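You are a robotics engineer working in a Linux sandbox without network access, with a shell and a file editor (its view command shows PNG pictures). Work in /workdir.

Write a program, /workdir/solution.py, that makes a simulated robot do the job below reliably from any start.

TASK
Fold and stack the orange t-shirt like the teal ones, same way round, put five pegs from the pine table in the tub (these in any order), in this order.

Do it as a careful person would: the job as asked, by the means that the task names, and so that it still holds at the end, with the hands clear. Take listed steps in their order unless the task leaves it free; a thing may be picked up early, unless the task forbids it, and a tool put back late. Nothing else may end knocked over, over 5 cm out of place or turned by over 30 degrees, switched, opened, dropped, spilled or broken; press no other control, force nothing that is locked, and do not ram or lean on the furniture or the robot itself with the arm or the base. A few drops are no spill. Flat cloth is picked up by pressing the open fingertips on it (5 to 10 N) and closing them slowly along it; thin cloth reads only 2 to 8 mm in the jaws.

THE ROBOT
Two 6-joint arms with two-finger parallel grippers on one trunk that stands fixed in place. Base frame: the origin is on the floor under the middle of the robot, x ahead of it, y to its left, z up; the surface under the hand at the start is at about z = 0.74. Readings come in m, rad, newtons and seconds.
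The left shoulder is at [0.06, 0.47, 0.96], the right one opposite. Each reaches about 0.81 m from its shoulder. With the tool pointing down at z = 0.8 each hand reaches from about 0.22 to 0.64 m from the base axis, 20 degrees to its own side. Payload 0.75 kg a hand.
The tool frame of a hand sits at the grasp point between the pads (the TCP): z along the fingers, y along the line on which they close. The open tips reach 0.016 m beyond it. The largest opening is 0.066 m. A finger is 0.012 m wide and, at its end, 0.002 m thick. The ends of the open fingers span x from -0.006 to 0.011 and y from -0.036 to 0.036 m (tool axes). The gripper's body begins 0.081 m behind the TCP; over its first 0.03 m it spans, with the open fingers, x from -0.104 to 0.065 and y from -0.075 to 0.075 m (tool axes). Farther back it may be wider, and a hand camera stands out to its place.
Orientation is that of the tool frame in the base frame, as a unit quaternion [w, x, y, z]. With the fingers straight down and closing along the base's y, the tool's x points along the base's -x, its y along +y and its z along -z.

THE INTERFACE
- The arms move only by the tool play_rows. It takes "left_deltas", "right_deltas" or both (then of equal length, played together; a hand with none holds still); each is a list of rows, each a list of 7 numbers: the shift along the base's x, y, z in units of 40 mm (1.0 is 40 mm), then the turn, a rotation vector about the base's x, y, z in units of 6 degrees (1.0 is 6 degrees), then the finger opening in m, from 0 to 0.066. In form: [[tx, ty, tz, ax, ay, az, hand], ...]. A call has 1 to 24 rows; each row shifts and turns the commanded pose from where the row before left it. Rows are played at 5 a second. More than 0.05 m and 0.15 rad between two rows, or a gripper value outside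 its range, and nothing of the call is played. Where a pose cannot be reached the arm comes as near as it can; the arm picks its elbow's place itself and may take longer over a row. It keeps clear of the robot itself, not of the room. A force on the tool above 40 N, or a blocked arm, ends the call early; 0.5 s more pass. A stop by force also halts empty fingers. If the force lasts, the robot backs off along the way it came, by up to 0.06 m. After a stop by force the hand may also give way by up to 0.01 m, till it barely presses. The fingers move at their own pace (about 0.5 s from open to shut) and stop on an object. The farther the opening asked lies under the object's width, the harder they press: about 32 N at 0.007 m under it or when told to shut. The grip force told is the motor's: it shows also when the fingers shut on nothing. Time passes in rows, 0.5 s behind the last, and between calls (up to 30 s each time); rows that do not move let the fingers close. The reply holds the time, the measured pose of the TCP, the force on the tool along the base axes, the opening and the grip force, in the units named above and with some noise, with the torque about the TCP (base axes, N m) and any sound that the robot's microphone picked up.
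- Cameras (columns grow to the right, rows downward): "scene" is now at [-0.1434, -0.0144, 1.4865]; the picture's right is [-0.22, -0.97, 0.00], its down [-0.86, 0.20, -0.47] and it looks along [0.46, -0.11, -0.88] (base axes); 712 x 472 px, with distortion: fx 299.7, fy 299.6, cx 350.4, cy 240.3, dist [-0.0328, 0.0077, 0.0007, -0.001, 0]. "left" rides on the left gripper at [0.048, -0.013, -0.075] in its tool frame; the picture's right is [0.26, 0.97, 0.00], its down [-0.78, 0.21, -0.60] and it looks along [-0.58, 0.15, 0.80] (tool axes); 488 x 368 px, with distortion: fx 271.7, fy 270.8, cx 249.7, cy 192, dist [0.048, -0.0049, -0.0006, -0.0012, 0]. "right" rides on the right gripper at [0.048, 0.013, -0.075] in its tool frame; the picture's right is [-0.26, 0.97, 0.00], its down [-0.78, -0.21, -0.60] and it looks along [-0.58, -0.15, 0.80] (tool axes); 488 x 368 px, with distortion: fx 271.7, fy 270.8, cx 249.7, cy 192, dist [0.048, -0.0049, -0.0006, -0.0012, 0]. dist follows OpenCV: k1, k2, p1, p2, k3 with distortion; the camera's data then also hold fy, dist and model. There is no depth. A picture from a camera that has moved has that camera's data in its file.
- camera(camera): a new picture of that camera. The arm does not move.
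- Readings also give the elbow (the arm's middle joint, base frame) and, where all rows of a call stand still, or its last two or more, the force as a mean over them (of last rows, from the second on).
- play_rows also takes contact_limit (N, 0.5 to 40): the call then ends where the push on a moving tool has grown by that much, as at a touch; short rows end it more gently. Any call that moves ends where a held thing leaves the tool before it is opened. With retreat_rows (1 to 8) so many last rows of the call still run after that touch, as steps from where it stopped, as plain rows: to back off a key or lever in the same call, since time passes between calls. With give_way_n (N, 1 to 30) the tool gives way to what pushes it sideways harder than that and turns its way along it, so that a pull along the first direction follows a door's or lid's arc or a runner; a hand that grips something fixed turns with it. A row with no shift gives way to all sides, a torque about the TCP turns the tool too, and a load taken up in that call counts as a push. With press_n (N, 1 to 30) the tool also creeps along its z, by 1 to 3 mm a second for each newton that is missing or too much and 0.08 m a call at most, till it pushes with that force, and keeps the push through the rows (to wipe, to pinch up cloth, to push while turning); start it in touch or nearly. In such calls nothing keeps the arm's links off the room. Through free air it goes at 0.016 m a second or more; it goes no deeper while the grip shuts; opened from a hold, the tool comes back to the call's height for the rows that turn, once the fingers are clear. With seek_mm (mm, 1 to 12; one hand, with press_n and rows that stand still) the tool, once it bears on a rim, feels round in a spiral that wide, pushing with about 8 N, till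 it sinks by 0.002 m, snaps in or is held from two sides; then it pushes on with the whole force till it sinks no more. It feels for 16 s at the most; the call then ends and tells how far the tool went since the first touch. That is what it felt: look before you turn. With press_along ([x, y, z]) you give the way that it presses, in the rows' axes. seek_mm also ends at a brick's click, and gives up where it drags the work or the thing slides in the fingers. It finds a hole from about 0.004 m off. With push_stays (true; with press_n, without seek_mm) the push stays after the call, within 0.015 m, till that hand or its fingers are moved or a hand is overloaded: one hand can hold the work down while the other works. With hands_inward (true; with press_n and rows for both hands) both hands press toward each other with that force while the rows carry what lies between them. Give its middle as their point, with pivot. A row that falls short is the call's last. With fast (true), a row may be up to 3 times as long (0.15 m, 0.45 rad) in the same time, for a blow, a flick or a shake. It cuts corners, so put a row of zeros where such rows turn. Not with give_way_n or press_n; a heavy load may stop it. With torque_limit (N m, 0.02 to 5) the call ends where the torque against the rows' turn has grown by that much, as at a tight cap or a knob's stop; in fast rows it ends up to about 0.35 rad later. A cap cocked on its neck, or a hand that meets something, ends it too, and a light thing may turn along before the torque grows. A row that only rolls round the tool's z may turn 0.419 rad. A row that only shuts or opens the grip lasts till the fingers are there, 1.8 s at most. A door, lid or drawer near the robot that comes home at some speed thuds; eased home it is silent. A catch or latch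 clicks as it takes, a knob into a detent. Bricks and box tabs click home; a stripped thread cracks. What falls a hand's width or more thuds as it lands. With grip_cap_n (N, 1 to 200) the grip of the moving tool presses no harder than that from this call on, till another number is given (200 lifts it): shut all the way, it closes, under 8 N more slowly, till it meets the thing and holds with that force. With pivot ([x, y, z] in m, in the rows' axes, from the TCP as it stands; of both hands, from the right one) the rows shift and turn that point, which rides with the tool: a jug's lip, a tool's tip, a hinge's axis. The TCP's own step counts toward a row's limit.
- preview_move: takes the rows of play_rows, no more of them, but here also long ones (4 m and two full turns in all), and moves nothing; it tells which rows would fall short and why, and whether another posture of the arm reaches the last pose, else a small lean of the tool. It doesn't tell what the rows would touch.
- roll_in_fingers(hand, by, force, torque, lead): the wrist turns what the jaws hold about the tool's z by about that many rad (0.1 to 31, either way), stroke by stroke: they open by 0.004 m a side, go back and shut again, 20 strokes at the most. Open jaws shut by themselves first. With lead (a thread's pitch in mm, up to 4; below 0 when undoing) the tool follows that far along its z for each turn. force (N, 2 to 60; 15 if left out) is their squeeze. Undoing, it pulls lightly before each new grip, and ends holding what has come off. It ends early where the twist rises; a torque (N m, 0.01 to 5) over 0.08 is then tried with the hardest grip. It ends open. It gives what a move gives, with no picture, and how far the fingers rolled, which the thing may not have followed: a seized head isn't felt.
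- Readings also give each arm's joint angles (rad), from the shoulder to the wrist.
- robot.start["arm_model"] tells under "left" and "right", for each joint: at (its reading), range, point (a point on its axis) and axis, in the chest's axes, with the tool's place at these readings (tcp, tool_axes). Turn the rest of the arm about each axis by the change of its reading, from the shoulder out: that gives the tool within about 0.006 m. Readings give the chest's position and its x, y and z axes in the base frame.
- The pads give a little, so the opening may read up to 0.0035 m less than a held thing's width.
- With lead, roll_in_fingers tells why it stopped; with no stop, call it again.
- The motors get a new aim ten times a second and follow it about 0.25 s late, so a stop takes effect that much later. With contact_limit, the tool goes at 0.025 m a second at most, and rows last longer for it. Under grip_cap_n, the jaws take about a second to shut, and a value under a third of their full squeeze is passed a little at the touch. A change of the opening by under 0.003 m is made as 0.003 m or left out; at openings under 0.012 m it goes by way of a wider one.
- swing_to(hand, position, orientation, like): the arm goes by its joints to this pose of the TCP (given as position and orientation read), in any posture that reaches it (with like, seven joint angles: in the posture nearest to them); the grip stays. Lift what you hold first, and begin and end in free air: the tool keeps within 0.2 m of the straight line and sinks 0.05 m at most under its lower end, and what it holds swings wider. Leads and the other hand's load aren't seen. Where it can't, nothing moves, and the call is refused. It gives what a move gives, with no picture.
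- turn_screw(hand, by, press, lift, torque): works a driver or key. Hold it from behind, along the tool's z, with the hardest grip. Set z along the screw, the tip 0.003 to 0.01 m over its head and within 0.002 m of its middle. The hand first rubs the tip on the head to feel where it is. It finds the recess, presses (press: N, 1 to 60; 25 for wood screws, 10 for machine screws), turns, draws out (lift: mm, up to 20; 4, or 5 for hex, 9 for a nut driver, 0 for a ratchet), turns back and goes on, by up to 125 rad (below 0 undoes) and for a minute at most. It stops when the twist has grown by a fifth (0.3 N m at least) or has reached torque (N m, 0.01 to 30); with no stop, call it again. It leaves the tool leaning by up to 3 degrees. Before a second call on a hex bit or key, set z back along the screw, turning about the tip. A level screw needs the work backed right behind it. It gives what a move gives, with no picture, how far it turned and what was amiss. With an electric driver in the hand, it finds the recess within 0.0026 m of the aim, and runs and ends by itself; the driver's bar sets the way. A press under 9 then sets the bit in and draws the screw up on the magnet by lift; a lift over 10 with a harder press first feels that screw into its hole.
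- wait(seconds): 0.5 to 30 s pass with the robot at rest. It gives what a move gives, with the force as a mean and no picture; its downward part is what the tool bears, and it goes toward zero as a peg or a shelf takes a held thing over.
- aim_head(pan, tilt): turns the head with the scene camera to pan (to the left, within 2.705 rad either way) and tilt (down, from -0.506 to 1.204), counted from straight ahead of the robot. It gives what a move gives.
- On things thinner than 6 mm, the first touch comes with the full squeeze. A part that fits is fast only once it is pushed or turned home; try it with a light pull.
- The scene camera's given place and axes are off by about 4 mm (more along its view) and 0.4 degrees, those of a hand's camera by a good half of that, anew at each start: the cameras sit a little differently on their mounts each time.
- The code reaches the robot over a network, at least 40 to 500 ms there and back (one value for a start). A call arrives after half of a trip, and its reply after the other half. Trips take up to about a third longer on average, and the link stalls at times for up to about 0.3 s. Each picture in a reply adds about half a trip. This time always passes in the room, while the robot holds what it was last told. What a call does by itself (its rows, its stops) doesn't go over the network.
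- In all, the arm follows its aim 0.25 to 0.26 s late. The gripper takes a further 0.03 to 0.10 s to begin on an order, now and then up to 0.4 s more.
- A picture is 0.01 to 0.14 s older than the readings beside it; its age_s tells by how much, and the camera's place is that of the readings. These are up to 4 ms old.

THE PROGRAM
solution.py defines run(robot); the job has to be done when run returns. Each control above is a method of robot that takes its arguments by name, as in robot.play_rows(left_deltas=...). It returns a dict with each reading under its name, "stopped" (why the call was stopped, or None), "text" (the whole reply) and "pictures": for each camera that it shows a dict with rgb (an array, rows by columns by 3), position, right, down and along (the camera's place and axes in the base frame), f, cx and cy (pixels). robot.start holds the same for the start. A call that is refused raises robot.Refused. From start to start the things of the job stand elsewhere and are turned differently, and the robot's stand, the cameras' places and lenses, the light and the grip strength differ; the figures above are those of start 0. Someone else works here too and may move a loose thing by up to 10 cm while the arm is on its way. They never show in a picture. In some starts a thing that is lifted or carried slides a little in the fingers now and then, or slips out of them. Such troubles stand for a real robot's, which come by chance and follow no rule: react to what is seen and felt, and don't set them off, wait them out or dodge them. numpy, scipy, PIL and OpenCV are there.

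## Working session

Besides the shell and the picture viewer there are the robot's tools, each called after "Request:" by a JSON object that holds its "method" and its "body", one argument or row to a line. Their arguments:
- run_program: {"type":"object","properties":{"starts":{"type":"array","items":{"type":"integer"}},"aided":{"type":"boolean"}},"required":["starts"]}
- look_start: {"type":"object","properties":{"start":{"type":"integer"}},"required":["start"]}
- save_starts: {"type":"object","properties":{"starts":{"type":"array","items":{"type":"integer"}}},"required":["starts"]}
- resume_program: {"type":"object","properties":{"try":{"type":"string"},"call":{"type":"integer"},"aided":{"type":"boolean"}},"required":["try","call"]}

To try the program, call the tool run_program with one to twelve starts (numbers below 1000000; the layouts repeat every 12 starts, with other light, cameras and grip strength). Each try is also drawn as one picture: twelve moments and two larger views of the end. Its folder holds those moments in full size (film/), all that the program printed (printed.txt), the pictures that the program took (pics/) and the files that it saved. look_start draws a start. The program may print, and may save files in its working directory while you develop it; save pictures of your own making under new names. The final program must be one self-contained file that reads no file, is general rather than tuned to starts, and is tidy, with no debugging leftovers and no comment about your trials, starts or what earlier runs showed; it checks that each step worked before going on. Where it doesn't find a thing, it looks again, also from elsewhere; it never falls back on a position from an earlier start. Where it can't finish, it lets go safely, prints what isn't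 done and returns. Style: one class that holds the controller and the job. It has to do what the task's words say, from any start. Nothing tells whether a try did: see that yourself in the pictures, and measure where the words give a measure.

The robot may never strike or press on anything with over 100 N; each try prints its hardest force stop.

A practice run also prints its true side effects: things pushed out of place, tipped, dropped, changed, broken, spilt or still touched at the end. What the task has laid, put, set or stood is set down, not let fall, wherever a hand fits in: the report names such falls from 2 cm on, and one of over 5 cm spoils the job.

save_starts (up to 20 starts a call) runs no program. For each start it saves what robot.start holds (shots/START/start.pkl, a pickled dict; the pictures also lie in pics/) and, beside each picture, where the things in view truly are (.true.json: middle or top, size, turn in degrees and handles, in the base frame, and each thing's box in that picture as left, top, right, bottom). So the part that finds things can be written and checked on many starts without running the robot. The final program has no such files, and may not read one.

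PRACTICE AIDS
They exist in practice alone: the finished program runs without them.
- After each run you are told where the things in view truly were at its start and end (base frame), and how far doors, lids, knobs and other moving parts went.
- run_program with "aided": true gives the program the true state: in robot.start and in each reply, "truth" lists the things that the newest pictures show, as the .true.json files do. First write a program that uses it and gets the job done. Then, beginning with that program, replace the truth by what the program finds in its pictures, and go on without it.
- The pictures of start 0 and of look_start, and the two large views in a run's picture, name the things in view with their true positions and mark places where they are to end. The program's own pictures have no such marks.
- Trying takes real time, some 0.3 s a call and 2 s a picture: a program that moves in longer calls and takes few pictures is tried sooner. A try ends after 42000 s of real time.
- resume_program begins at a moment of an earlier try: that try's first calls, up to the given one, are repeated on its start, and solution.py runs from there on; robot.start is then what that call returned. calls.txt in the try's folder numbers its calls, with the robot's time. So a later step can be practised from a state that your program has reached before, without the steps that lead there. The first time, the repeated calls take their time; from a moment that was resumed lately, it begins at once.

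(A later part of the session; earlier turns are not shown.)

```bash
cd /workdir && sed -n 1,420p solution.py
```

```text
"""Fold the orange t-shirt, stack it on the teal pile, then put five pegs in the tub.

Points and directions on the table are complex numbers (x + iy in the base frame) and heights
count from the table top. A frame is (origin, direction); on the shirt the real axis runs from the
hem to the collar. A hand's pose is (fingertip position, rotation, opening).
"""
import re

import cv2
import numpy as np
from scipy.spatial.transform import Rotation

TABLE = 0.74
HANDS = ('left', 'right')
SIDE = {'left': 1, 'right': -1}
SHOULDER = {'left': 0.06 + 0.47j, 'right': 0.06 - 0.47j}
SHOULDER_Z, UPPER_ARM, FOREARM, WRIST_TO_TIP, TCP_TO_TIP = 0.96, 0.3059, 0.2999, 0.2157, 0.016
# The widest opening (m), and the angle at which a finger thickens behind its tip (rad).
OPEN, FINGER_WEDGE = 0.066, 0.37
# How far friction keeps the wrist, the elbow, the shoulder and the waist behind their commands (rad).
PLAY = np.array([0.01, 0.017, 0.017, 0.007])
# Where to look from: the head's pan and tilt, and places for the hands' cameras.
GAZES = ((-0.2, 0.92), (-0.55, 1.0), (0.25, 0.9))
LOOKOUTS = {'left': (0.3 + 0.15j, 0.3 + 0.4j, 0.6 + 0.3j), 'right': (0.42 - 0.2j, 0.42 - 0.55j)}
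DOWN = Rotation.from_matrix(np.diag([-1.0, 1.0, -1.0]))

# The left half of the flat shirt's outline, from the middle of the hem to the middle of the neck.
HEM, ARMPIT, CUFF_LOW, CUFF_HIGH = 0.1665j, 0.268 + 0.1665j, 0.253 + 0.203j, 0.347 + 0.257j
SEAM, NECK_SIDE, NECK = 0.41 + 0.142j, 0.452 + 0.055j, 0.435 + 0j
FLAT = np.array([0, HEM, ARMPIT, CUFF_LOW, CUFF_HIGH, SEAM, NECK_SIDE, NECK])
# The folded shirt: half its width, its length, its far corner, and the height of the pile.
HALF_WIDTH, LENGTH, CORNER, PILE_TOP = 0.0945, 0.229, 0.433, 0.042
CREASE, MIDDLE = NECK_SIDE.real - LENGTH, NECK_SIDE.real - LENGTH / 2
# The left half of the outline with that side folded in, and with the hem folded up too.
STRIP = np.array([0, 1j * HALF_WIDTH, CORNER + 1j * HALF_WIDTH, NECK_SIDE, NECK])
PACKET = STRIP + [CREASE, CREASE, 0, 0, 0]
# How far ahead of the robot the lifted hem is held, and the collar then lies.
HEM_X, COLLAR_X = 0.2, 0.49
# How far from the shirt's middle line each corner of the hem is laid.
HEM_HALF = {'left': 0.055, 'right': 0.054}
# The towed shirt has turned over after so many centimetres, and it pivots so far (m) behind the hand.
FLIPPED, TRAIL = 35, 0.124
PEG_LENGTH, PEG_HEIGHT = 0.072, 0.016
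TUB_SIDE, TUB_HEIGHT = 0.11, 0.045
TUB = TUB_SIDE / 2 * np.array([-1 + 1j, 1 + 1j, 1 - 1j, -1 - 1j, -1 + 1j])


def unit(z):
    return z / np.abs(z)


def dot(a, b):
    return (a * np.conj(b)).real


def mirror(z, side):
    """A point given as on the left, taken to that side."""
    return np.real(z) + 1j * side * np.imag(z)


def place(frame, z):
    """From the frame to the table."""
    return frame[0] + frame[1] * z


def local(frame, z):
    """From the table to the frame."""
    return (z - frame[0]) / frame[1]


def xyz(z, height):
    return np.stack(np.broadcast_arrays(np.real(z), np.imag(z), TABLE + np.asarray(height)), -1)


def flat(point):
    return point[..., 0] + 1j * point[..., 1]


def tool(facing, lean=0j):
    """Fingers down and closing across `facing`, then tilted by |lean| rad to point along `lean`."""
    return (Rotation.from_rotvec([np.imag(lean), -np.real(lean), 0])
            * Rotation.from_euler('z', np.angle(facing)) * DOWN)


def posture(rotation):
    """The facing and the lean from which `tool` makes this rotation."""
    fingers = rotation.apply([0, 0, 1])
    lean = flat(fingers) / np.sinc(np.arccos(min(1, -fingers[2])) / np.pi)
    return -flat((DOWN * tool(1, lean).inv() * rotation).apply([1, 0, 0])), lean


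def joints(hand, tip, rotation):
    """Angles, places and axes of the wrist, the elbow, the shoulder and the waist for a pose."""
    shoulder, fingers = xyz(SHOULDER[hand], SHOULDER_Z - TABLE), rotation.apply([0, 0, 1])
    wrist = tip - WRIST_TO_TIP * fingers
    span, out = np.linalg.norm(wrist - shoulder), unit(flat(wrist - shoulder))
    bend = np.arccos(min(1, (UPPER_ARM ** 2 + span ** 2 - FOREARM ** 2) / (2 * UPPER_ARM * span)))
    pitch = np.arccos((wrist - shoulder)[2] / span) - bend
    elbow = shoulder + UPPER_ARM * np.array([out.real * np.sin(pitch), out.imag * np.sin(pitch), np.cos(pitch)])
    hinge, level = np.cross(wrist - elbow, fingers), [-out.imag, out.real, 0]
    angles = [np.arctan2(np.linalg.norm(hinge), (wrist - elbow) @ fingers), 2 * bend, pitch, np.angle(out)]
    axes = [hinge / (np.linalg.norm(hinge) + 1e-3), level, level, [0, 0, 1]]
    return np.array(angles), [wrist, elbow, shoulder, shoulder], np.array(axes)


def between(hand, a, b, f):
    """The pose at a share of the way between two others; the wrist never turns through its stop."""
    yaws, leans = [], []
    for tip, rotation, _ in (a, b):
        (facing, lean), outward = posture(rotation), flat(tip) - SHOULDER[hand]
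        yaws.append(np.angle(outward) + np.angle(facing / outward))
        leans.append(lean)
    return a[0] + f * (b[0] - a[0]), tool(np.exp(1j * np.dot(yaws, [1 - f, f])), np.dot(leans, [1 - f, f])), b[2]


def withdrawn(pose, rise):
    """The pose drawn back along the fingers till it is so much higher."""
    fingers = pose[1].apply([0, 0, 1])
    return pose[0] + rise * fingers / fingers[2], pose[1], pose[2]


def border(corners, step=0.012):
    """Points along a line of corners, with the normals to its left."""
    points, normals = [], []
    for a, b in zip(corners[:-1], corners[1:]):
        n = max(1, int(abs(b - a) / step))
        points += [a + (b - a) * (k + 0.5) / n for k in range(n)]
        normals += [1j * unit(b - a)] * n
    return np.array(points), np.array(normals)


def both_sides(left, right=None):
    """The whole outline from its left half and its right half (given as on the left)."""
    return np.r_[left, np.conj(left if right is None else right)[-2::-1]]


def half(corners, side):
    """A piece of the left outline, or the same piece of the right one."""
    return mirror(np.array(corners), side)[::side]


def packet_slack(points, normals):
    """A folded shirt may be wider and longer than it should."""
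    return [np.abs(normals.imag) > 0.99, np.abs(normals.imag) < 0.99]


class Job:
    """The controller of arms and cameras, and the steps of the job."""

    def __init__(self, robot):
        self.robot = robot
        self.state = robot.start
        self.command = {hand: (*self.measured(hand), OPEN) for hand in HANDS}
        self.sent = dict(self.command)
        self.lead = {hand: np.zeros(4) for hand in HANDS}
        self.wood, self.gaze, self.adrift = {}, None, set()
        for camera, picture in robot.start['pictures'].items():
            self.develop(camera, picture)

    # ------------------------------------------------------------------ arms

    def measured(self, hand):
        w, x, y, z = self.state[hand + '_orientation']
        rotation = Rotation.from_quat([x, y, z, w])
        return self.state[hand + '_position'] + rotation.apply([0, 0, TCP_TO_TIP]), rotation

    def lag(self, hand):
        """How far the soft arm has stayed behind its command."""
        return self.command[hand][0] - self.measured(hand)[0]

    def opening(self, hand):
        return self.state[hand + '_opening']

    def shifted(self, hand, by=0j, up=0.0, opening=None):
        tip, rotation, now = self.command[hand]
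        return tip + [np.real(by), np.imag(by), up], rotation, now if opening is None else opening

    @staticmethod
    def reaches(hand, tip, rotation):
        wrist, elbow, shoulder, _ = joints(hand, tip, rotation)[0]
        return wrist < 2.12 and elbow > 0.62 and shoulder < 1.38

    def lean_for(self, hand, point, heights, lean=0j, along=None):
        """`lean`, with as much added outward (or along a given line) as the arm needs to get there."""
        outward = unit(point - SHOULDER[hand])
        way = outward if along is None else along * np.sign(dot(along, outward))
        for _ in range(90):
            rotation = tool(1, lean)
            if all(self.reaches(hand, xyz(point, h), rotation) for h in heights):
                break
            lean = lean + 0.02 * way
            lean *= min(1, 0.85 / max(abs(lean), 1e-6))
        return lean

    def aim(self, hand, point, height, facing, opening, lean=0j):
        """A pose that the arm can reach, with the fingertips at that place."""
        lean = self.lean_for(hand, point, (height, height - 0.012), lean)
        return xyz(point, height), tool(facing, lean), opening

    def steps(self, paths, step):
        """Cuts the hands' ways through their poses into rows that they take together.

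        A row holds for each hand the pose wanted, the pose to send and the joints' lead: each joint
        is sent ahead, the way it moves, by as much as its friction will hold it back.
        """
        def advance(hand, state, pose):
            angles, pivots, axes = joints(hand, *pose[:2])
            lead = np.clip(state[2] + 3 * (angles - joints(hand, *state[0][:2])[0]), -PLAY, PLAY)
            tip, rotation, opening = pose
            for pivot, turn in zip(pivots, Rotation.from_rotvec(axes * lead[:, None])):
                tip, rotation = pivot + turn.apply(tip - pivot), turn * rotation
            return pose, (tip, rotation, opening), lead

        def short_enough(a, b):
            return (np.linalg.norm(b[0][0] - a[0][0]) <= step + 1e-6 and np.linalg.norm(b[1][0] - a[1][0]) < 0.047
                    and (b[1][1] * a[1][1].inv()).magnitude() < 0.148)

        rows = [{hand: (self.command[hand], self.sent[hand], self.lead[hand]) for hand in paths}]
        for poses in zip(*paths.values()):
            first, done, stride = rows[-1], 0.0, 1.0
            while done < 1:
                f = min(1.0, done + stride)
                row = {hand: advance(hand, rows[-1][hand], between(hand, first[hand][0], pose, f))
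                       for hand, pose in zip(paths, poses)}
                if stride < 1e-3 or all(short_enough(rows[-1][hand], row[hand]) for hand in paths):
                    rows.append(row)
                    done, stride = f, stride * 1.4
                else:
                    stride *= 0.8
        return rows[1:]

    def deltas(self, paths):
        """The arguments of play_rows for these poses."""
        arguments = {}
        for hand, path in paths.items():
            poses = [self.sent[hand], *path]
            tcp = [tip - rotation.apply([0, 0, TCP_TO_TIP]) for tip, rotation, _ in poses]
            arguments[hand + '_deltas'] = [
                np.r_[(tcp[k + 1] - tcp[k]) / 0.04, (pose[1] * poses[k][1].inv()).as_rotvec() / np.radians(6),
                      pose[2]].tolist() for k, pose in enumerate(path)]
        return arguments

    def move(self, paths, step=0.04, **options):
        """Takes the hands through their poses together. False if they didn't get to the end."""
        rows, misses = self.steps(paths, step), 0
        while rows and misses < 4:
            batch = {hand: [row[hand][1] for row in rows[:24]] for hand in paths}
            self.state = self.robot.play_rows(**self.deltas(batch), **options)
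            short = re.findall(r'(left|right) hand out of reach\D*(\d+)(?:.*?short by ([\d.]+) m)?', self.state['text'])
            played = min(24, len(rows), *(int(row) for _, row, _ in short))
            for hand in paths:
                self.command[hand], self.sent[hand], self.lead[hand] = rows[played - 1][hand]
                if self.state['stopped']:
                    tip, rotation = self.measured(hand)
                    self.start_anew(hand, tip + [0, 0, 0.008], rotation)
            if self.state['stopped']:
                return False
            for hand, _, gap in short:
                tip, rotation, _ = self.sent[hand]
                back = self.measured(hand)[0] - tip
                self.start_anew(hand, tip + back * min(1, float(gap or 1) / np.linalg.norm(back)), rotation)
            rows, misses = rows[played:], misses + bool(short)
            if short:
                rows = self.steps({hand: [row[hand][0] for row in rows] for hand in paths}, step)
        return not rows

    def start_anew(self, hand, tip, rotation):
        """Takes this for the arm's command after a move that was cut short; `park` makes it exact again."""
        self.command[hand] = self.sent[hand] = (tip, rotation, self.command[hand][2])
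        self.lead[hand] = np.zeros(4)
        self.adrift.add(hand)

    def go(self, hand, *poses, step=0.04, **options):
        return self.move({hand: poses}, step, **options)

    def lifted(self, hand, height):
        """The hand's pose raised to this height, drawn in a little if the arm is stretched."""
        tip, rotation, opening = self.command[hand]
        point = flat(tip)
        while not self.reaches(hand, xyz(point, height), rotation) and abs(point - SHOULDER[hand]) > 0.3:
            point -= 0.005 * unit(point - SHOULDER[hand])
        return xyz(point, max(height, tip[2] - TABLE)), rotation, opening

    def park(self, *hands):
        """Takes the hands out of the scene camera's way."""
        rests = {hand: self.aim(hand, 0.26 + 0.48j * SIDE[hand], 0.28, 1, OPEN) for hand in hands}
        for step in (0.045, 0.02, 0.01, 0.01):
            away = [hand for hand in hands if not np.allclose(rests[hand][0], self.command[hand][0])]
            if self.move({hand: [self.lifted(hand, 0.14), rests[hand]] for hand in away}, step):
                break
        else:
            raise RuntimeError('an arm is blocked')
        for hand in self.adrift & set(hands):
            tip, rotation, _ = rests[hand]
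            self.state = self.robot.swing_to(hand=hand, position=(tip - rotation.apply([0, 0, TCP_TO_TIP])).tolist(),
                                             orientation=np.roll(rotation.as_quat(), 1).tolist(),
                                             like=list(self.state[hand + '_joint angles']))
            self.start_anew(hand, *(self.measured(hand) if self.state['stopped'] else (tip, rotation)))
            self.adrift.remove(hand)

    def watch(self, hand, point, height, distance, facing=1):
        """A hand camera's picture of a place, from as nearly above as the arm can get."""
        side = SIDE[hand]
        for tilt in np.arange(0, 1.2, 0.04):
            rotation = tool(facing, facing * (-0.47 - 0.11j * side) + tilt * unit(point - SHOULDER[hand]))
            camera = xyz(point, height) - distance * rotation.apply([-0.45, 0.11 * side, 0.886])
            tip = camera - rotation.apply([0.048, -0.013 * side, -0.091])
            if self.reaches(hand, tip, rotation):
                break
        self.go(hand, self.lifted(hand, 0.14), (tip, rotation, OPEN), step=0.045)
        return self.photo(hand)

    @staticmethod
    def stiffness(hand, point):
        """How hard the arm presses down there for each metre that its command lies deeper."""
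        return 1400 * (0.47 / np.clip(abs(point - SHOULDER[hand]), 0.24, 0.6)) ** 1.5

    def press(self, targets, force):
        """Sets the fingertips down from just above: targets gives each hand's point and height."""
        paths = {}
        for hand, (point, height) in targets.items():
            tip = xyz(point, height + 0.002 - force / self.stiffness(hand, point))
            paths[hand] = [(tip + self.lag(hand) * [0.35, 0.35, 1], *self.command[hand][1:])]
        self.move(paths, 0.012)
        for _ in range(4):
            missing = {hand: force + 5 - self.state[hand + '_contact_force'][2] for hand in targets}
            deeper = {hand: min(need / self.stiffness(hand, targets[hand][0]), 0.006)
                      for hand, need in missing.items() if need > 3}
            if not deeper:
                break
            self.move({hand: [self.shifted(hand, up=-depth)] for hand, depth in deeper.items()})

    # ------------------------------------------------------------------ cameras

    def develop(self, camera, picture):
        """Adds 'tone': redness, blueness and brightness of each pixel against the bare table."""
        rgb = cv2.GaussianBlur(picture['rgb'].astype(np.float32), (0, 0), 0.6 if camera == 'scene' else 1.0) + 4
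        red, blue, light = np.log(rgb[..., 0] / rgb[..., 1]), np.log(rgb[..., 2] / rgb[..., 1]), rgb.mean(-1)
        wood = (blue < -0.14) & (red > -0.05) & (red < 0.32) & (light > 0.4 * np.percentile(light, 90))
        if wood.mean() > 0.05:
            self.wood[camera] = [np.median(channel[wood]) for channel in (red, blue, light)]
        red0, blue0, light0 = self.wood.get(camera, (0.14, -0.29, np.percentile(light, 80)))
        tone = np.dstack([red - red0, blue - blue0, light / light0])
        return dict(picture, camera=camera, tone=tone.astype(np.float32))

    def photo(self, camera):
        return self.develop(camera, self.robot.camera(camera=camera)['pictures'][camera])

    @staticmethod
    def sample(view, points, height):
        """The tones that the picture shows at a 2-D array of table points; black where it has none."""
        ray = xyz(points, height) - view['position']
        depth = np.maximum(ray @ view['along'], 1e-3)
        x, y = ray @ view['right'] / depth, ray @ view['down'] / depth
        k1, k2, p1, p2, k3 = view['dist']
        r = np.minimum(x * x + y * y, 3)
        gain = 1 + r * (k1 + r * (k2 + r * k3))
        column = view['f'] * (x * gain + 2 * p1 * x * y + p2 * (r + 2 * x * x)) + view['cx']
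        row = view['fy'] * (y * gain + p1 * (r + 2 * y * y) + 2 * p2 * x * y) + view['cy']
        tone = cv2.remap(view['tone'], column.astype(np.float32), row.astype(np.float32), cv2.INTER_LINEAR,
                         borderValue=(-0.15, 0.3, 0))
        return tone[..., 0], tone[..., 1], tone[..., 2]

    def colour(self, view, name, points, height):
        """How much each point has of that colour (1 is all of it), and whether anything hides it."""
        red, blue, light = self.sample(view, points, height)
        amount = {'orange': (red + 0.6 * np.minimum(blue + 0.12, 0)) / 0.4,
                  'teal': np.minimum(-red / 0.66, (0.95 - blue) / 0.4),
                  'blue': np.minimum(blue - 0.25, -2.5 * red) / 0.6,
                  'white': np.minimum(np.minimum(blue / 0.27, (0.6 - blue) / 0.27), light / 1.1)}[name]
        hidden = (light < 0.12) | (light < 0.6) & (blue > 0.16) & (red > -0.35)
        return amount, hidden | (name == 'white') & (blue > 0.6)

    def edges(self, view, name, points, normals, height, reach):
        """How far along each normal the colour ends; NaN where no clear edge is seen."""
        pitch, clear = (0.001, 7) if view['camera'] == 'scene' else (0.0005, 8)
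        t = np.arange(-reach - clear * pitch, reach + clear * pitch, pitch)
        amount, hidden = self.colour(view, name, points[:, None] + t * normals[:, None], np.reshape(height, (-1, 1)))
        found = np.full(len(points), np.nan)
        for i, (a, unseen) in enumerate(zip(amount, hidden)):
            drops = np.nonzero((a[clear:-clear - 1] >= 0.5) & (a[clear + 1:-clear] < 0.5))[0] + clear
            for k in sorted(drops, key=lambda j: abs(t[j])):
                if (a[k - clear:k - 3] > 0.6).all() and (a[k + 4:k + clear + 1] < 0.45).all() and not unseen[k + clear]:
                    found[i] = t[k] + pitch * (a[k] - 0.5) / (a[k] - a[k + 1])
                    break
        return found

    @staticmethod
    def skyline(view, points, normals, low, high):
        """The height at which the camera sees an edge: its foot if it faces the camera, else its top."""
        toward = dot(normals, flat(np.array(view['position'])) - points) / (view['position'][2] - TABLE)
        return np.interp(toward, [-0.15, 0.15], [high, low])

    @staticmethod
    def solve(design, gaps, damping):
        """Damped least squares that gives little weight to outliers."""
        weights = np.ones(len(gaps))
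        for _ in range(8):
            x = np.linalg.solve((design.T * weights) @ design + np.diag(damping), (design.T * weights) @ gaps)
            weights = 1 / (1 + ((design @ x - gaps) / 0.003) ** 2)
        return x

    def fit(self, view, name, frame, corners, heights, slack=lambda points, normals: []):
        """Fits an outline to the picture. `slack` gives ways in which it may swell along its normals.

        Returns the frame, how far it swelled in each way, and the share of the outline that matched.
        """
        points, normals = border(corners)
        swell = np.reshape(slack(points, normals), (-1, len(points))).T.astype(float)
        sizes, match = np.zeros(swell.shape[1]), 0.0
        for reach in (0.045, 0.03, 0.02, 0.012, 0.012):
            p, n = place(frame, points + normals * (swell @ sizes)), frame[1] * normals
            gaps = self.edges(view, name, p, n, self.skyline(view, p, n, *heights), reach)
            seen, centre = ~np.isnan(gaps), p.mean()
            if seen.sum() < 8:
                return frame, sizes, 0.0
            design = np.c_[n.real, n.imag, dot(1j * (p - centre), n), swell][seen]
            x = self.solve(design, gaps[seen], [0.05, 0.05, 5e-4] + [0.05] * len(sizes))
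            turn = np.exp(1j * x[2])
            frame = (centre + x[0] + 1j * x[1] + (frame[0] - centre) * turn, frame[1] * turn)
```

```bash
cd /workdir && sed -n 420,820p solution.py
```

```text
            frame = (centre + x[0] + 1j * x[1] + (frame[0] - centre) * turn, frame[1] * turn)
            sizes, match = sizes + x[3:], (np.abs(design @ x - gaps[seen]) < 0.007).sum() / len(points)
        return frame, sizes, match

    def offset(self, view, name, points, normals, heights, reach=0.03):
        """How far these points of an edge lie from where they are expected, and the normals of those seen."""
        offset = 0j
        if not len(points):
            return offset, normals
        for span in (reach, reach / 2, 0.01):
            gaps = self.edges(view, name, points + offset, normals, self.skyline(view, points, normals, *heights), span)
            seen = ~np.isnan(gaps)
            offset += complex(*self.solve(np.c_[normals.real, normals.imag][seen], gaps[seen], [0.2, 0.2]))
        return offset, normals[seen]

    def peek(self, hand, name, corners, heights):
        """How far a piece of outline near the fingers lies from where it is expected, or None."""
        offset, seen = self.offset(self.photo(hand), name, *border(corners, 0.005), heights)
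        return offset if len(seen) >= 5 else None

    @staticmethod
    def grid(centre, half_x, half_y, pitch):
        """Table points as an image: rows run along x, columns along y."""
        return centre + np.arange(-half_x, half_x, pitch)[:, None] + 1j * np.arange(-half_y, half_y, pitch)

    def mask(self, view, name, points, height):
        """1 where the points have that colour, -1 where they have another, 0 where they are hidden."""
        amount, hidden = self.colour(view, name, points, height)
        return np.where(hidden, 0, np.where(amount > 0.5, 1, -1)).astype(np.float32)

    @staticmethod
    def search(mask, points, corners, turns, rim=0):
        """The frame that lays an outline best on the mask, and how well (1 at best).

        Colour within `rim` pixels around the outline counts against it.
        """
        pitch = (points[1, 0] - points[0, 0]).real
        centre = complex(corners.real.max() + corners.real.min(), 0) / 2
        size = int(np.abs(corners - centre).max() / pitch) + rim + 2
        inside, outside = np.pad(mask, size), np.pad(np.maximum(mask, 0), size)
        best = (-np.inf, None)
        for direction in np.exp(1j * np.asarray(turns)):
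            shape = (corners - centre) * direction / pitch + size * (1 + 1j)
            template = np.zeros((2 * size + 1,) * 2, np.float32)
            cv2.fillPoly(template, [np.round(np.c_[shape.imag, shape.real] * 16).astype(np.int32)], 1, shift=4)
            scores = cv2.matchTemplate(inside, template, cv2.TM_CCORR)
            if rim:
                ring = cv2.dilate(template, np.ones((2 * rim + 1,) * 2)) - template
                scores -= cv2.matchTemplate(outside, ring, cv2.TM_CCORR)
            _, score, _, (column, row) = cv2.minMaxLoc(scores / template.sum())
            if score > best[0]:
                best = (score, (points[row, column] - centre * direction, direction))
        return best[1], best[0]

    def survey(self, gaze=GAZES[0]):
        """A picture of the table with both hands out of the way."""
        self.park(*HANDS)
        if gaze != self.gaze:
            self.state, self.gaze = self.robot.aim_head(pan=gaze[0], tilt=gaze[1]), gaze
        return self.photo('scene')

    def locate(self, what, hand, finder, *details):
        """Looks from one place after another till the finder sees its thing. Gives the picture too."""
        for place_to_look in GAZES + LOOKOUTS[hand]:
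            view = self.survey(place_to_look) if place_to_look in GAZES else self.watch(hand, place_to_look, 0, 0.45)
            found = finder(view, *details)
            if found:
                return view, found
        raise RuntimeError(f'{what} could not be found')

    # ------------------------------------------------------------------ cloth handling

    def pinch(self, grips, force):
        """Presses open fingers on the cloth and shuts them. Returns where each hand found its place.

        A grip holds: point, height, facing, lean, width, anchor (the way to the finger that stays put,
        or 0) and outline with its heights (a piece of the cloth's edge to aim by). Without that edge
        in view, or with no cloth in the jaws, the hands come away again and the result is None.
        """
        def above(grip, rise, offset=0j):
            return xyz(grip['point'] + offset, grip['height'] + rise), tool(grip['facing'], grip['lean']), grip['width']

        low = {hand: grip['heights'][1] - grip['height'] + 0.024 for hand, grip in grips.items()}
        if not self.move({hand: [self.aim(hand, g['point'], 0.15, g['facing'], g['width'], g['lean']),
                                 above(g, low[hand] + 0.04), above(g, low[hand])] for hand, g in grips.items()}):
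            return None
        offsets = {hand: self.peek(hand, 'orange', g['outline'], g['heights']) for hand, g in grips.items()}
        if None in offsets.values():
            return None
        if max(map(abs, offsets.values())) > 0.004:
            self.move({hand: [above(g, low[hand] + 0.012, offsets[hand]), above(g, low[hand] - 0.004, offsets[hand])]
                       for hand, g in grips.items()})
        self.press({hand: (g['point'] + offsets[hand], g['height']) for hand, g in grips.items()}, force)
        paths = {}
        for hand, grip in grips.items():
            tip, rotation, width = self.command[hand]
            across = rotation.apply([0, width / 2, 0])
            across = np.r_[across[:2] * np.sign(dot(flat(across), grip['anchor'])), -abs(across[2])]
            paths[hand] = [(tip + f * across, rotation, width * (1 - f) * (width * (1 - f) > 0.0124))
                           for f in (0.16, 0.32, 0.48, 0.64, 0.8, 0.92, 1, 1)]
        self.move(paths)
        for _ in range(2):
            self.move({hand: [self.shifted(hand, opening=width) for width in (self.opening(hand) + 0.0032, 0, 0)]
                       for hand in grips if self.state[hand + '_gripper_force'] < 16})
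        self.move({hand: [self.shifted(hand, up=0.004 - self.lag(hand)[2])] * 2 for hand in grips})
        if self.holds_cloth(*grips):
            return offsets
        self.let_go(*grips)
        return None

    def holds_cloth(self, *hands):
        return min(map(self.opening, hands)) > 0.0008

    def let_go(self, *hands, opening=0.03):
        """Opens the fingers and draws them back along their length."""
        self.move({hand: [self.shifted(hand, opening=opening)] for hand in hands})
        paths = {}
        for hand in hands:
            tip, rotation, _ = self.command[hand]
            paths[hand] = [(tip - rotation.apply([0, 0, 0.06]), rotation, opening)]
        self.move(paths, 0.025)

    def slide(self, hand, start, goal, facing, width, height, force, turn=0.0):
        """Drags something over the table with the fingertips, turning them by that angle on the way."""
        lean = self.lean_for(hand, max(start, goal, key=lambda z: abs(z - SHOULDER[hand])), (height - 0.02, 0.06))
        self.go(hand, self.aim(hand, start, height + 0.115, facing, width, lean),
                *[(xyz(start, height + rise), tool(facing, lean), width) for rise in (0.07, 0.035)])
        self.press({hand: (start, height)}, force)
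        pressed = self.command[hand][0][2] - TABLE
        self.go(hand, (xyz(goal, pressed), tool(facing * np.exp(1j * turn), lean), width), step=0.015)
        self.go(hand, self.lifted(hand, height + 0.068))

    # ------------------------------------------------------------------ finding the shirts

    def find(self, view, name, corners, heights, slack, near=None):
        """The frame and the swelling of an outline, sought on the whole table or near a frame; or None."""
        if near is None:
            turns, points = np.arange(-48, 49, 6), self.grid(0.52 - 0.15j, 0.36, 0.7, 0.006)
        else:
            middle = place(near, (corners.real.min() + corners.real.max()) / 2)
            turns, points = np.degrees(np.angle(near[1])) + np.arange(-28, 29, 4), self.grid(middle, 0.3, 0.3, 0.006)
        frame, cover = self.search(self.mask(view, name, points, np.mean(heights)), points, corners, np.radians(turns))
        frame, sizes, match = self.fit(view, name, frame, corners, heights, slack)
        return (frame, sizes) if cover + match / 4 > 0.47 and match > 0.25 else None

    def find_shirt(self, view, folded):
        """The shirt, of which the sides in `folded` are folded in."""
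        def slack(points, normals):
            fold = np.any([normals.imag * side > 0.99 for side in (0, *folded)], axis=0)
            return [fold, fold * (1 - points.real / CORNER), (normals.real < -0.99) & (len(folded) == 2)]

        halves = [STRIP if side in folded else FLAT for side in (1, -1)]
        return self.find(view, 'orange', both_sides(*halves), (0.003, 0.008 if folded else 0.004), slack)

    def find_packet(self, view, near):
        return self.find(view, 'orange', both_sides(PACKET), (0.008, 0.02), packet_slack, near)

    def find_dropped(self, view, hitch, base):
        """The folded shirt that slipped from the hand at `hitch`, by its crease: the collar may be tucked under."""
        points = self.grid(hitch, 0.3, 0.3, 0.004)
        cloth = points[self.mask(view, 'orange', points, base + 0.02) > 0]
        if len(cloth) < 600:
            return None
        middle = complex(np.median(cloth.real), np.median(cloth.imag))
        heading = unit(hitch - middle)
        ahead = dot(cloth[np.abs(cloth - middle) < 0.16] - middle, heading)
        return (middle + heading * (np.percentile(ahead, 98) + CREASE), -heading), np.zeros(2)

    def find_pile(self, view, near=None):
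        return self.find(view, 'teal', both_sides(PACKET), (0.008, 0.034), packet_slack, near)

    def see_shirt(self, folded):
        view, (frame, sizes) = self.locate('the orange shirt', 'right', self.find_shirt, folded)
        return view, frame, sizes

    # ------------------------------------------------------------------ folding the sides

    def bring_shirt(self, folded, best_place):
        """Slides the shirt by its two ends till it lies where `best_place` wants it, and tells how it lies."""
        for attempt in range(4):
            view, frame, sizes = self.see_shirt(folded)
            goal = best_place(frame)
            ends = ((0.1, 0.38, 0.002), (0.36, 0.08, 0.008))[::-1 if local(frame, goal[0]).real > 0.005 else 1]
            if attempt == 3 or all(abs(place(goal, at) - place(frame, at)) < 0.016 for at, _, _ in ends):
                return view, frame, sizes
            for at, pivot, height in ends:
                start, target = place(frame, at), place(goal, at)
                if abs(target - start) > 0.01:
                    self.slide('right', start, target, frame[1] * 1j, 0.02, height, 7)
                    direction = unit((target - place(frame, pivot)) / (at - pivot))
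                    frame = (target - direction * at, direction)

    def edge_grip(self, frame, side, edge, inward, outline):
        """A grip just inside an edge of one side; the edge is given as if on the left."""
        inward, width = frame[1] * mirror(inward, side), 0.036
        point, facing = place(frame, mirror(edge, side)) + inward * width / 2, inward * 1j * side
        return dict(point=point, height=0.002, facing=facing, width=width, anchor=inward,
                    lean=self.lean_for('right', point, (-0.015, 0.06), along=facing),
                    outline=place(frame, half(outline, side)), heights=(0.003, 0.003))

    def cuff_grip(self, frame, side):
        outline = [0.2 + HEM, ARMPIT, CUFF_LOW, CUFF_HIGH]
        return self.edge_grip(frame, side, (CUFF_LOW + CUFF_HIGH) / 2, 0.5 - 0.866j, outline)

    def stray_grip(self, view, frame, side):
        """A grip on cloth that still lies well outside the fold of that side, or None."""
        points = self.grid(0.23 + 1j * (HALF_WIDTH + 0.1), 0.23, 0.1, 0.004)
        outside = 0.004 * (self.mask(view, 'orange', place(frame, mirror(points, side)), 0.01) > 0).sum(axis=1)
        k = 6 + np.argmax(np.convolve(outside, np.ones(13), 'valid'))
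        edge = points[k - 6:k + 7:3, 0] + 1j * outside[k - 6:k + 7:3]
        return self.edge_grip(frame, side, edge[2], -1j, edge) if outside[k - 3:k + 4].mean() > 0.032 else None

    def lay_over(self, frame, side, grip, force):
        """Pinches an edge and lays it across that side's fold. False if it got no hold.

        It is laid a little toward the collar: so the shirt tapers, and its hem will fit under its shoulders.
        The parted fingers brush the edge flat, and back off as they rise so as not to hook into the cuff.
        """
        offsets = self.pinch({'right': grip}, force)
        if offsets is None:
            return False
        start, over = flat(self.command['right'][0]), -1j * side * frame[1]
        if not self.go('right', (xyz(start, 0.018), self.command['right'][1], 0)) or not self.holds_cloth('right'):
            self.let_go('right')
            return False
        fold, top, bow, end = (0.09, 0.06, 0.014, 0.028) if side > 0 else (0.085, 0.055, 0.011, 0.027)
        held = local(frame, grip['point'] + grip['anchor'] * grip['width'] / 2)
        goal = place(frame, np.conj(held) + 2j * side * fold + 0.0225) + offsets['right']
        top *= min(1, 0.4 + abs(goal - start) / 0.3)
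        turn, lean, path = frame[1] ** 2 / grip['facing'] ** 2, -0.61 * over, []
        for f in (0.05, 0.12, 0.2, 0.3, 0.42, 0.55, 0.7, 0.85, 1):
            point = start + (goal - start) * f - frame[1] * bow * np.sin(np.pi * f)
            height = np.interp(f, [0, 0.12, 0.3, 0.55, 1], [0.018, 0.8 * top, top, top, end])
            path.append(self.aim('right', point, height, grip['facing'] * turn ** f, 0,
                                 grip['lean'] * (1 - f) + lean * f))
        if not self.go('right', *path, step=0.047):
            self.let_go('right')
            return True

        def leaving(back, rise, opening):
            point = goal + over * (0.04 * np.exp(0.3j * side) + back / 3) - frame[1] * back
            return self.aim('right', point, height + rise, grip['facing'] * turn, opening, lean)

        self.go('right', self.shifted('right', up=0.5 * np.clip(self.lag('right')[2], -0.012, 0.012), opening=0.012))
        height = self.command['right'][0][2] - TABLE
        self.go('right', leaving(0, 0.002, 0.012), step=0.02)
        self.go('right', leaving(0.012, 0.016, 0.012), leaving(0.028, 0.03, 0.03), leaving(0.055, 0.07, 0.05),
                step=0.025)
        return True

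    def fold_side(self, side, folded):
        """Folds one more side in, and then whatever is left lying outside its fold."""
        def cuff_in_reach(frame):
            for _ in range(40):
                if abs(self.cuff_grip(frame, side)['point'] - SHOULDER['right']) > 0.685:
                    frame = (frame[0] - (0.005 if frame[0].real > 0.255 else 0.005j), frame[1])
            return frame

        _, frame, _ = self.bring_shirt(folded, cuff_in_reach)
        grip = self.cuff_grip(frame, side)
        for attempt in range(4):
            if self.lay_over(frame, side, grip, 9 + attempt):
                folded = folded | {side}
            view, frame, _ = self.see_shirt(folded)
            grip = self.stray_grip(view, frame, side) if side in folded else self.cuff_grip(frame, side)
            if grip is None:
                return
        raise RuntimeError('a side of the shirt would not stay folded in')

    # ------------------------------------------------------------------ folding the hem up

    @staticmethod
    def hem_place(frame):
        """The nearest frame at which the left hand reaches both the hem and the place where it is laid."""
        direction = np.exp(1j * np.clip(np.angle(frame[1]), 0, 0.16))
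        origin = place(frame, 0.36) - 0.36 * direction
        origin += direction * max(0, 0.243 - place((origin, direction), 0.09j).real)
        for _ in range(60):
            taken = origin + direction * (0.03 + 0.07j)
            laid = origin + direction * ((COLLAR_X - origin.real) / direction.real - 0.045 + 0.07j)
            if abs(taken - SHOULDER['left']) < 0.645 and abs(laid - SHOULDER['left']) < 0.675:
                break
            origin += 0.005j
        return origin, direction

    def hem_corner(self, view, frame, sizes, side):
        """That corner of the hem, as if on the left: the fitted outline's, unless no cloth is near it."""
        wide, taper, longer = sizes
        corner = -np.clip(longer, -0.02, 0.01) + 1j * (HALF_WIDTH + wide + taper)
        points = self.grid(0.05 + 0.07j, 0.1, 0.08, 0.003)
        cloth = points[self.mask(view, 'orange', place(frame, mirror(points, side)), 0.005) > 0]
        nearest = min(cloth, key=lambda point: abs(point - corner), default=corner)
        return nearest if abs(nearest - corner) > 0.02 else corner

    def hem_grip(self, frame, corner, hand, inset):
        """A grip on that hand's corner of the hem, with the fingers pointing inward so that both hands have room."""
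        side, width = SIDE[hand], 0.05
        inward = -1j * side * frame[1]
        point = place(frame, mirror(corner + inset, side))
        lean = self.lean_for(hand, point, (-0.01, 0.07), 0.44 * inward, along=inward)
        return dict(point=point, height=0.002 + width / 2 * np.sin(abs(lean)), facing=frame[1], width=width, anchor=0j,
                    lean=lean, outline=place(frame, half([corner.real + 0.02j, corner, corner + 0.07], side)),
                    heights=(0.005, 0.01))

    def take_hem(self, view, frame, sizes, attempt):
        """Lifts the hem by its corners. Gives where on the shirt each hand holds it, or None."""
        inset = 0.012 - 0.01j + 0.005 * attempt * (1 - 1j)
        grips = {hand: self.hem_grip(frame, self.hem_corner(view, frame, sizes, SIDE[hand]), hand, inset)
                 for hand in HANDS}
        offsets = self.pinch(grips, 9 + attempt)
        if offsets is None:
            return None
        lifted = self.move({hand: [self.shifted(hand, 0.01 * frame[1], 0.03)] for hand in HANDS}, 0.02)
        if lifted and self.holds_cloth(*HANDS):
            return {hand: 1j * local(frame, grips[hand]['point']).imag + offsets[hand] / frame[1] for hand in HANDS}
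        self.let_go(*HANDS)
        return None

    def lay_hem(self, view, frame, sizes, held, reach):
        """Draws the shirt nearer by the hem and lays that on its upper half, gathered well inside its sides.

        Gives the shirt's new frame, or None if the hem slipped and the shirt is not folded.
        """
        def pose(hand, along, height, inward):
            spare = max(0.008, HALF_WIDTH + sizes[0] + sizes[1] - HEM_HALF[hand])
            narrower = np.interp(along, [0.2, 0.35], [0, spare]) * SIDE[hand]
            tip, rotation, _ = self.aim(hand, place(frame, along + held[hand] - 1j * narrower), height, frame[1], 0,
                                        -1j * SIDE[hand] * frame[1] * inward)
            return tip + np.clip(self.lag(hand), -0.02, 0.02), rotation, 0

        def carry(*stops):
            for rest in (stops, stops[-1:]):
                if not any(map(self.holds_cloth, HANDS)):
                    break
                if self.move({hand: [pose(hand, *stop) for stop in rest] for hand in HANDS}, 0.03):
                    break

        upper_end = both_sides(STRIP[1:] + [0.33 + 1j * sizes[0], 1j * sizes[0], 0, 0])
        shoulders, normals = border(place(frame, upper_end), 0.005)
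        shoulders += normals * self.edges(view, 'orange', shoulders, normals, 0.006, 0.025)
        known = ~np.isnan(shoulders)
        back = (HEM_X - frame[0].real) / frame[1].real
        drawn = frame[1] * min(0, back + COLLAR_X - HEM_X - NECK.real)
        carry((max(back, 0.01), 0.13, 0.55))
        if not self.holds_cloth(*HANDS):
            carry((0.01, 0.02, 0.44))
            self.let_go(*HANDS)
            return None
        carry((back, 0.228, 0.84))
        drift, seen = self.offset(self.photo('scene'), 'orange', shoulders[known] + drawn, normals[known],
                                  (0.006, 0.006), 0.04)
        frame = (frame[0] + drawn + drift * (len(seen) >= 5), frame[1])
        carry((0.215, 0.175, 0.5), (0.295, 0.12, 0.5), (0.35, 0.065, 0.5))
        kept = self.holds_cloth(*HANDS)
        carry((reach, 0.03, 0.5))
        self.let_go(*HANDS, opening=0.025)
        return frame if kept or self.shows_crease(frame) else None

    def shows_crease(self, frame):
        """Whether the shirt near this frame ends about where a folded one does."""
        view = self.survey()
        found = self.find_packet(view, frame)
        crease = border(place(found[0] if found else frame, CREASE + np.array([-0.08j, 0.08j])))
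        return np.mean(np.isfinite(self.edges(view, 'orange', *crease, 0.008, 0.035))) > 0.5

    def fold_hem(self):
        """Folds the shirt in half with both hands and gives its frame."""
        for attempt in range(4):
            view, frame, sizes = self.bring_shirt({1, -1}, self.hem_place)
            held = self.take_hem(view, frame, sizes, attempt)
            frame = held and self.lay_hem(view, frame, sizes, held, 0.35 - 0.005 * attempt)
            if frame:
                return frame
        raise RuntimeError('the hem could not be folded up')

    # ------------------------------------------------------------------ stacking

    @staticmethod
    def route(start, heading, pile, end):
        """The crease's way, straight on and then round to the right onto the pile from behind.

        The shirt follows the hand like a trailer. Gives the hand's place and the shirt's heading
        for each centimetre.
        """
        radius = 0.08
        first = start + heading * (0.01 * FLIPPED - TRAIL - 1j * radius)
        for straight in np.arange(0.22, 0.055, -0.01):
            short = np.interp(straight, [0.08, 0.16], [0.095, TRAIL])
            second = end + pile[1] * (short + straight + 1j * radius)
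            if abs(second - SHOULDER['right']) + np.hypot(radius, short) < 0.68:
                break
        across = unit(second - first)
        away = heading * (across / heading) ** np.linspace(0, 1, 20)
        home = across * (-pile[1] / across) ** np.linspace(0, 1, 20)
        points = np.r_[start, first + away * (TRAIL + 1j * radius), second + home * (short + 1j * radius), end]
        gone = np.r_[0, np.cumsum(np.abs(np.diff(points)))]
        even = np.linspace(0, gone[-1], round(100 * gone[-1]) + 1)
        return np.interp(even, gone, points), unit(np.interp(even, gone, np.r_[heading, away, home, -pile[1]]))

    def sight_crease(self, name, frame, sizes, facing, heights):
        """How far from where it is expected the right hand finds a crease, looking down on each end of it."""
```

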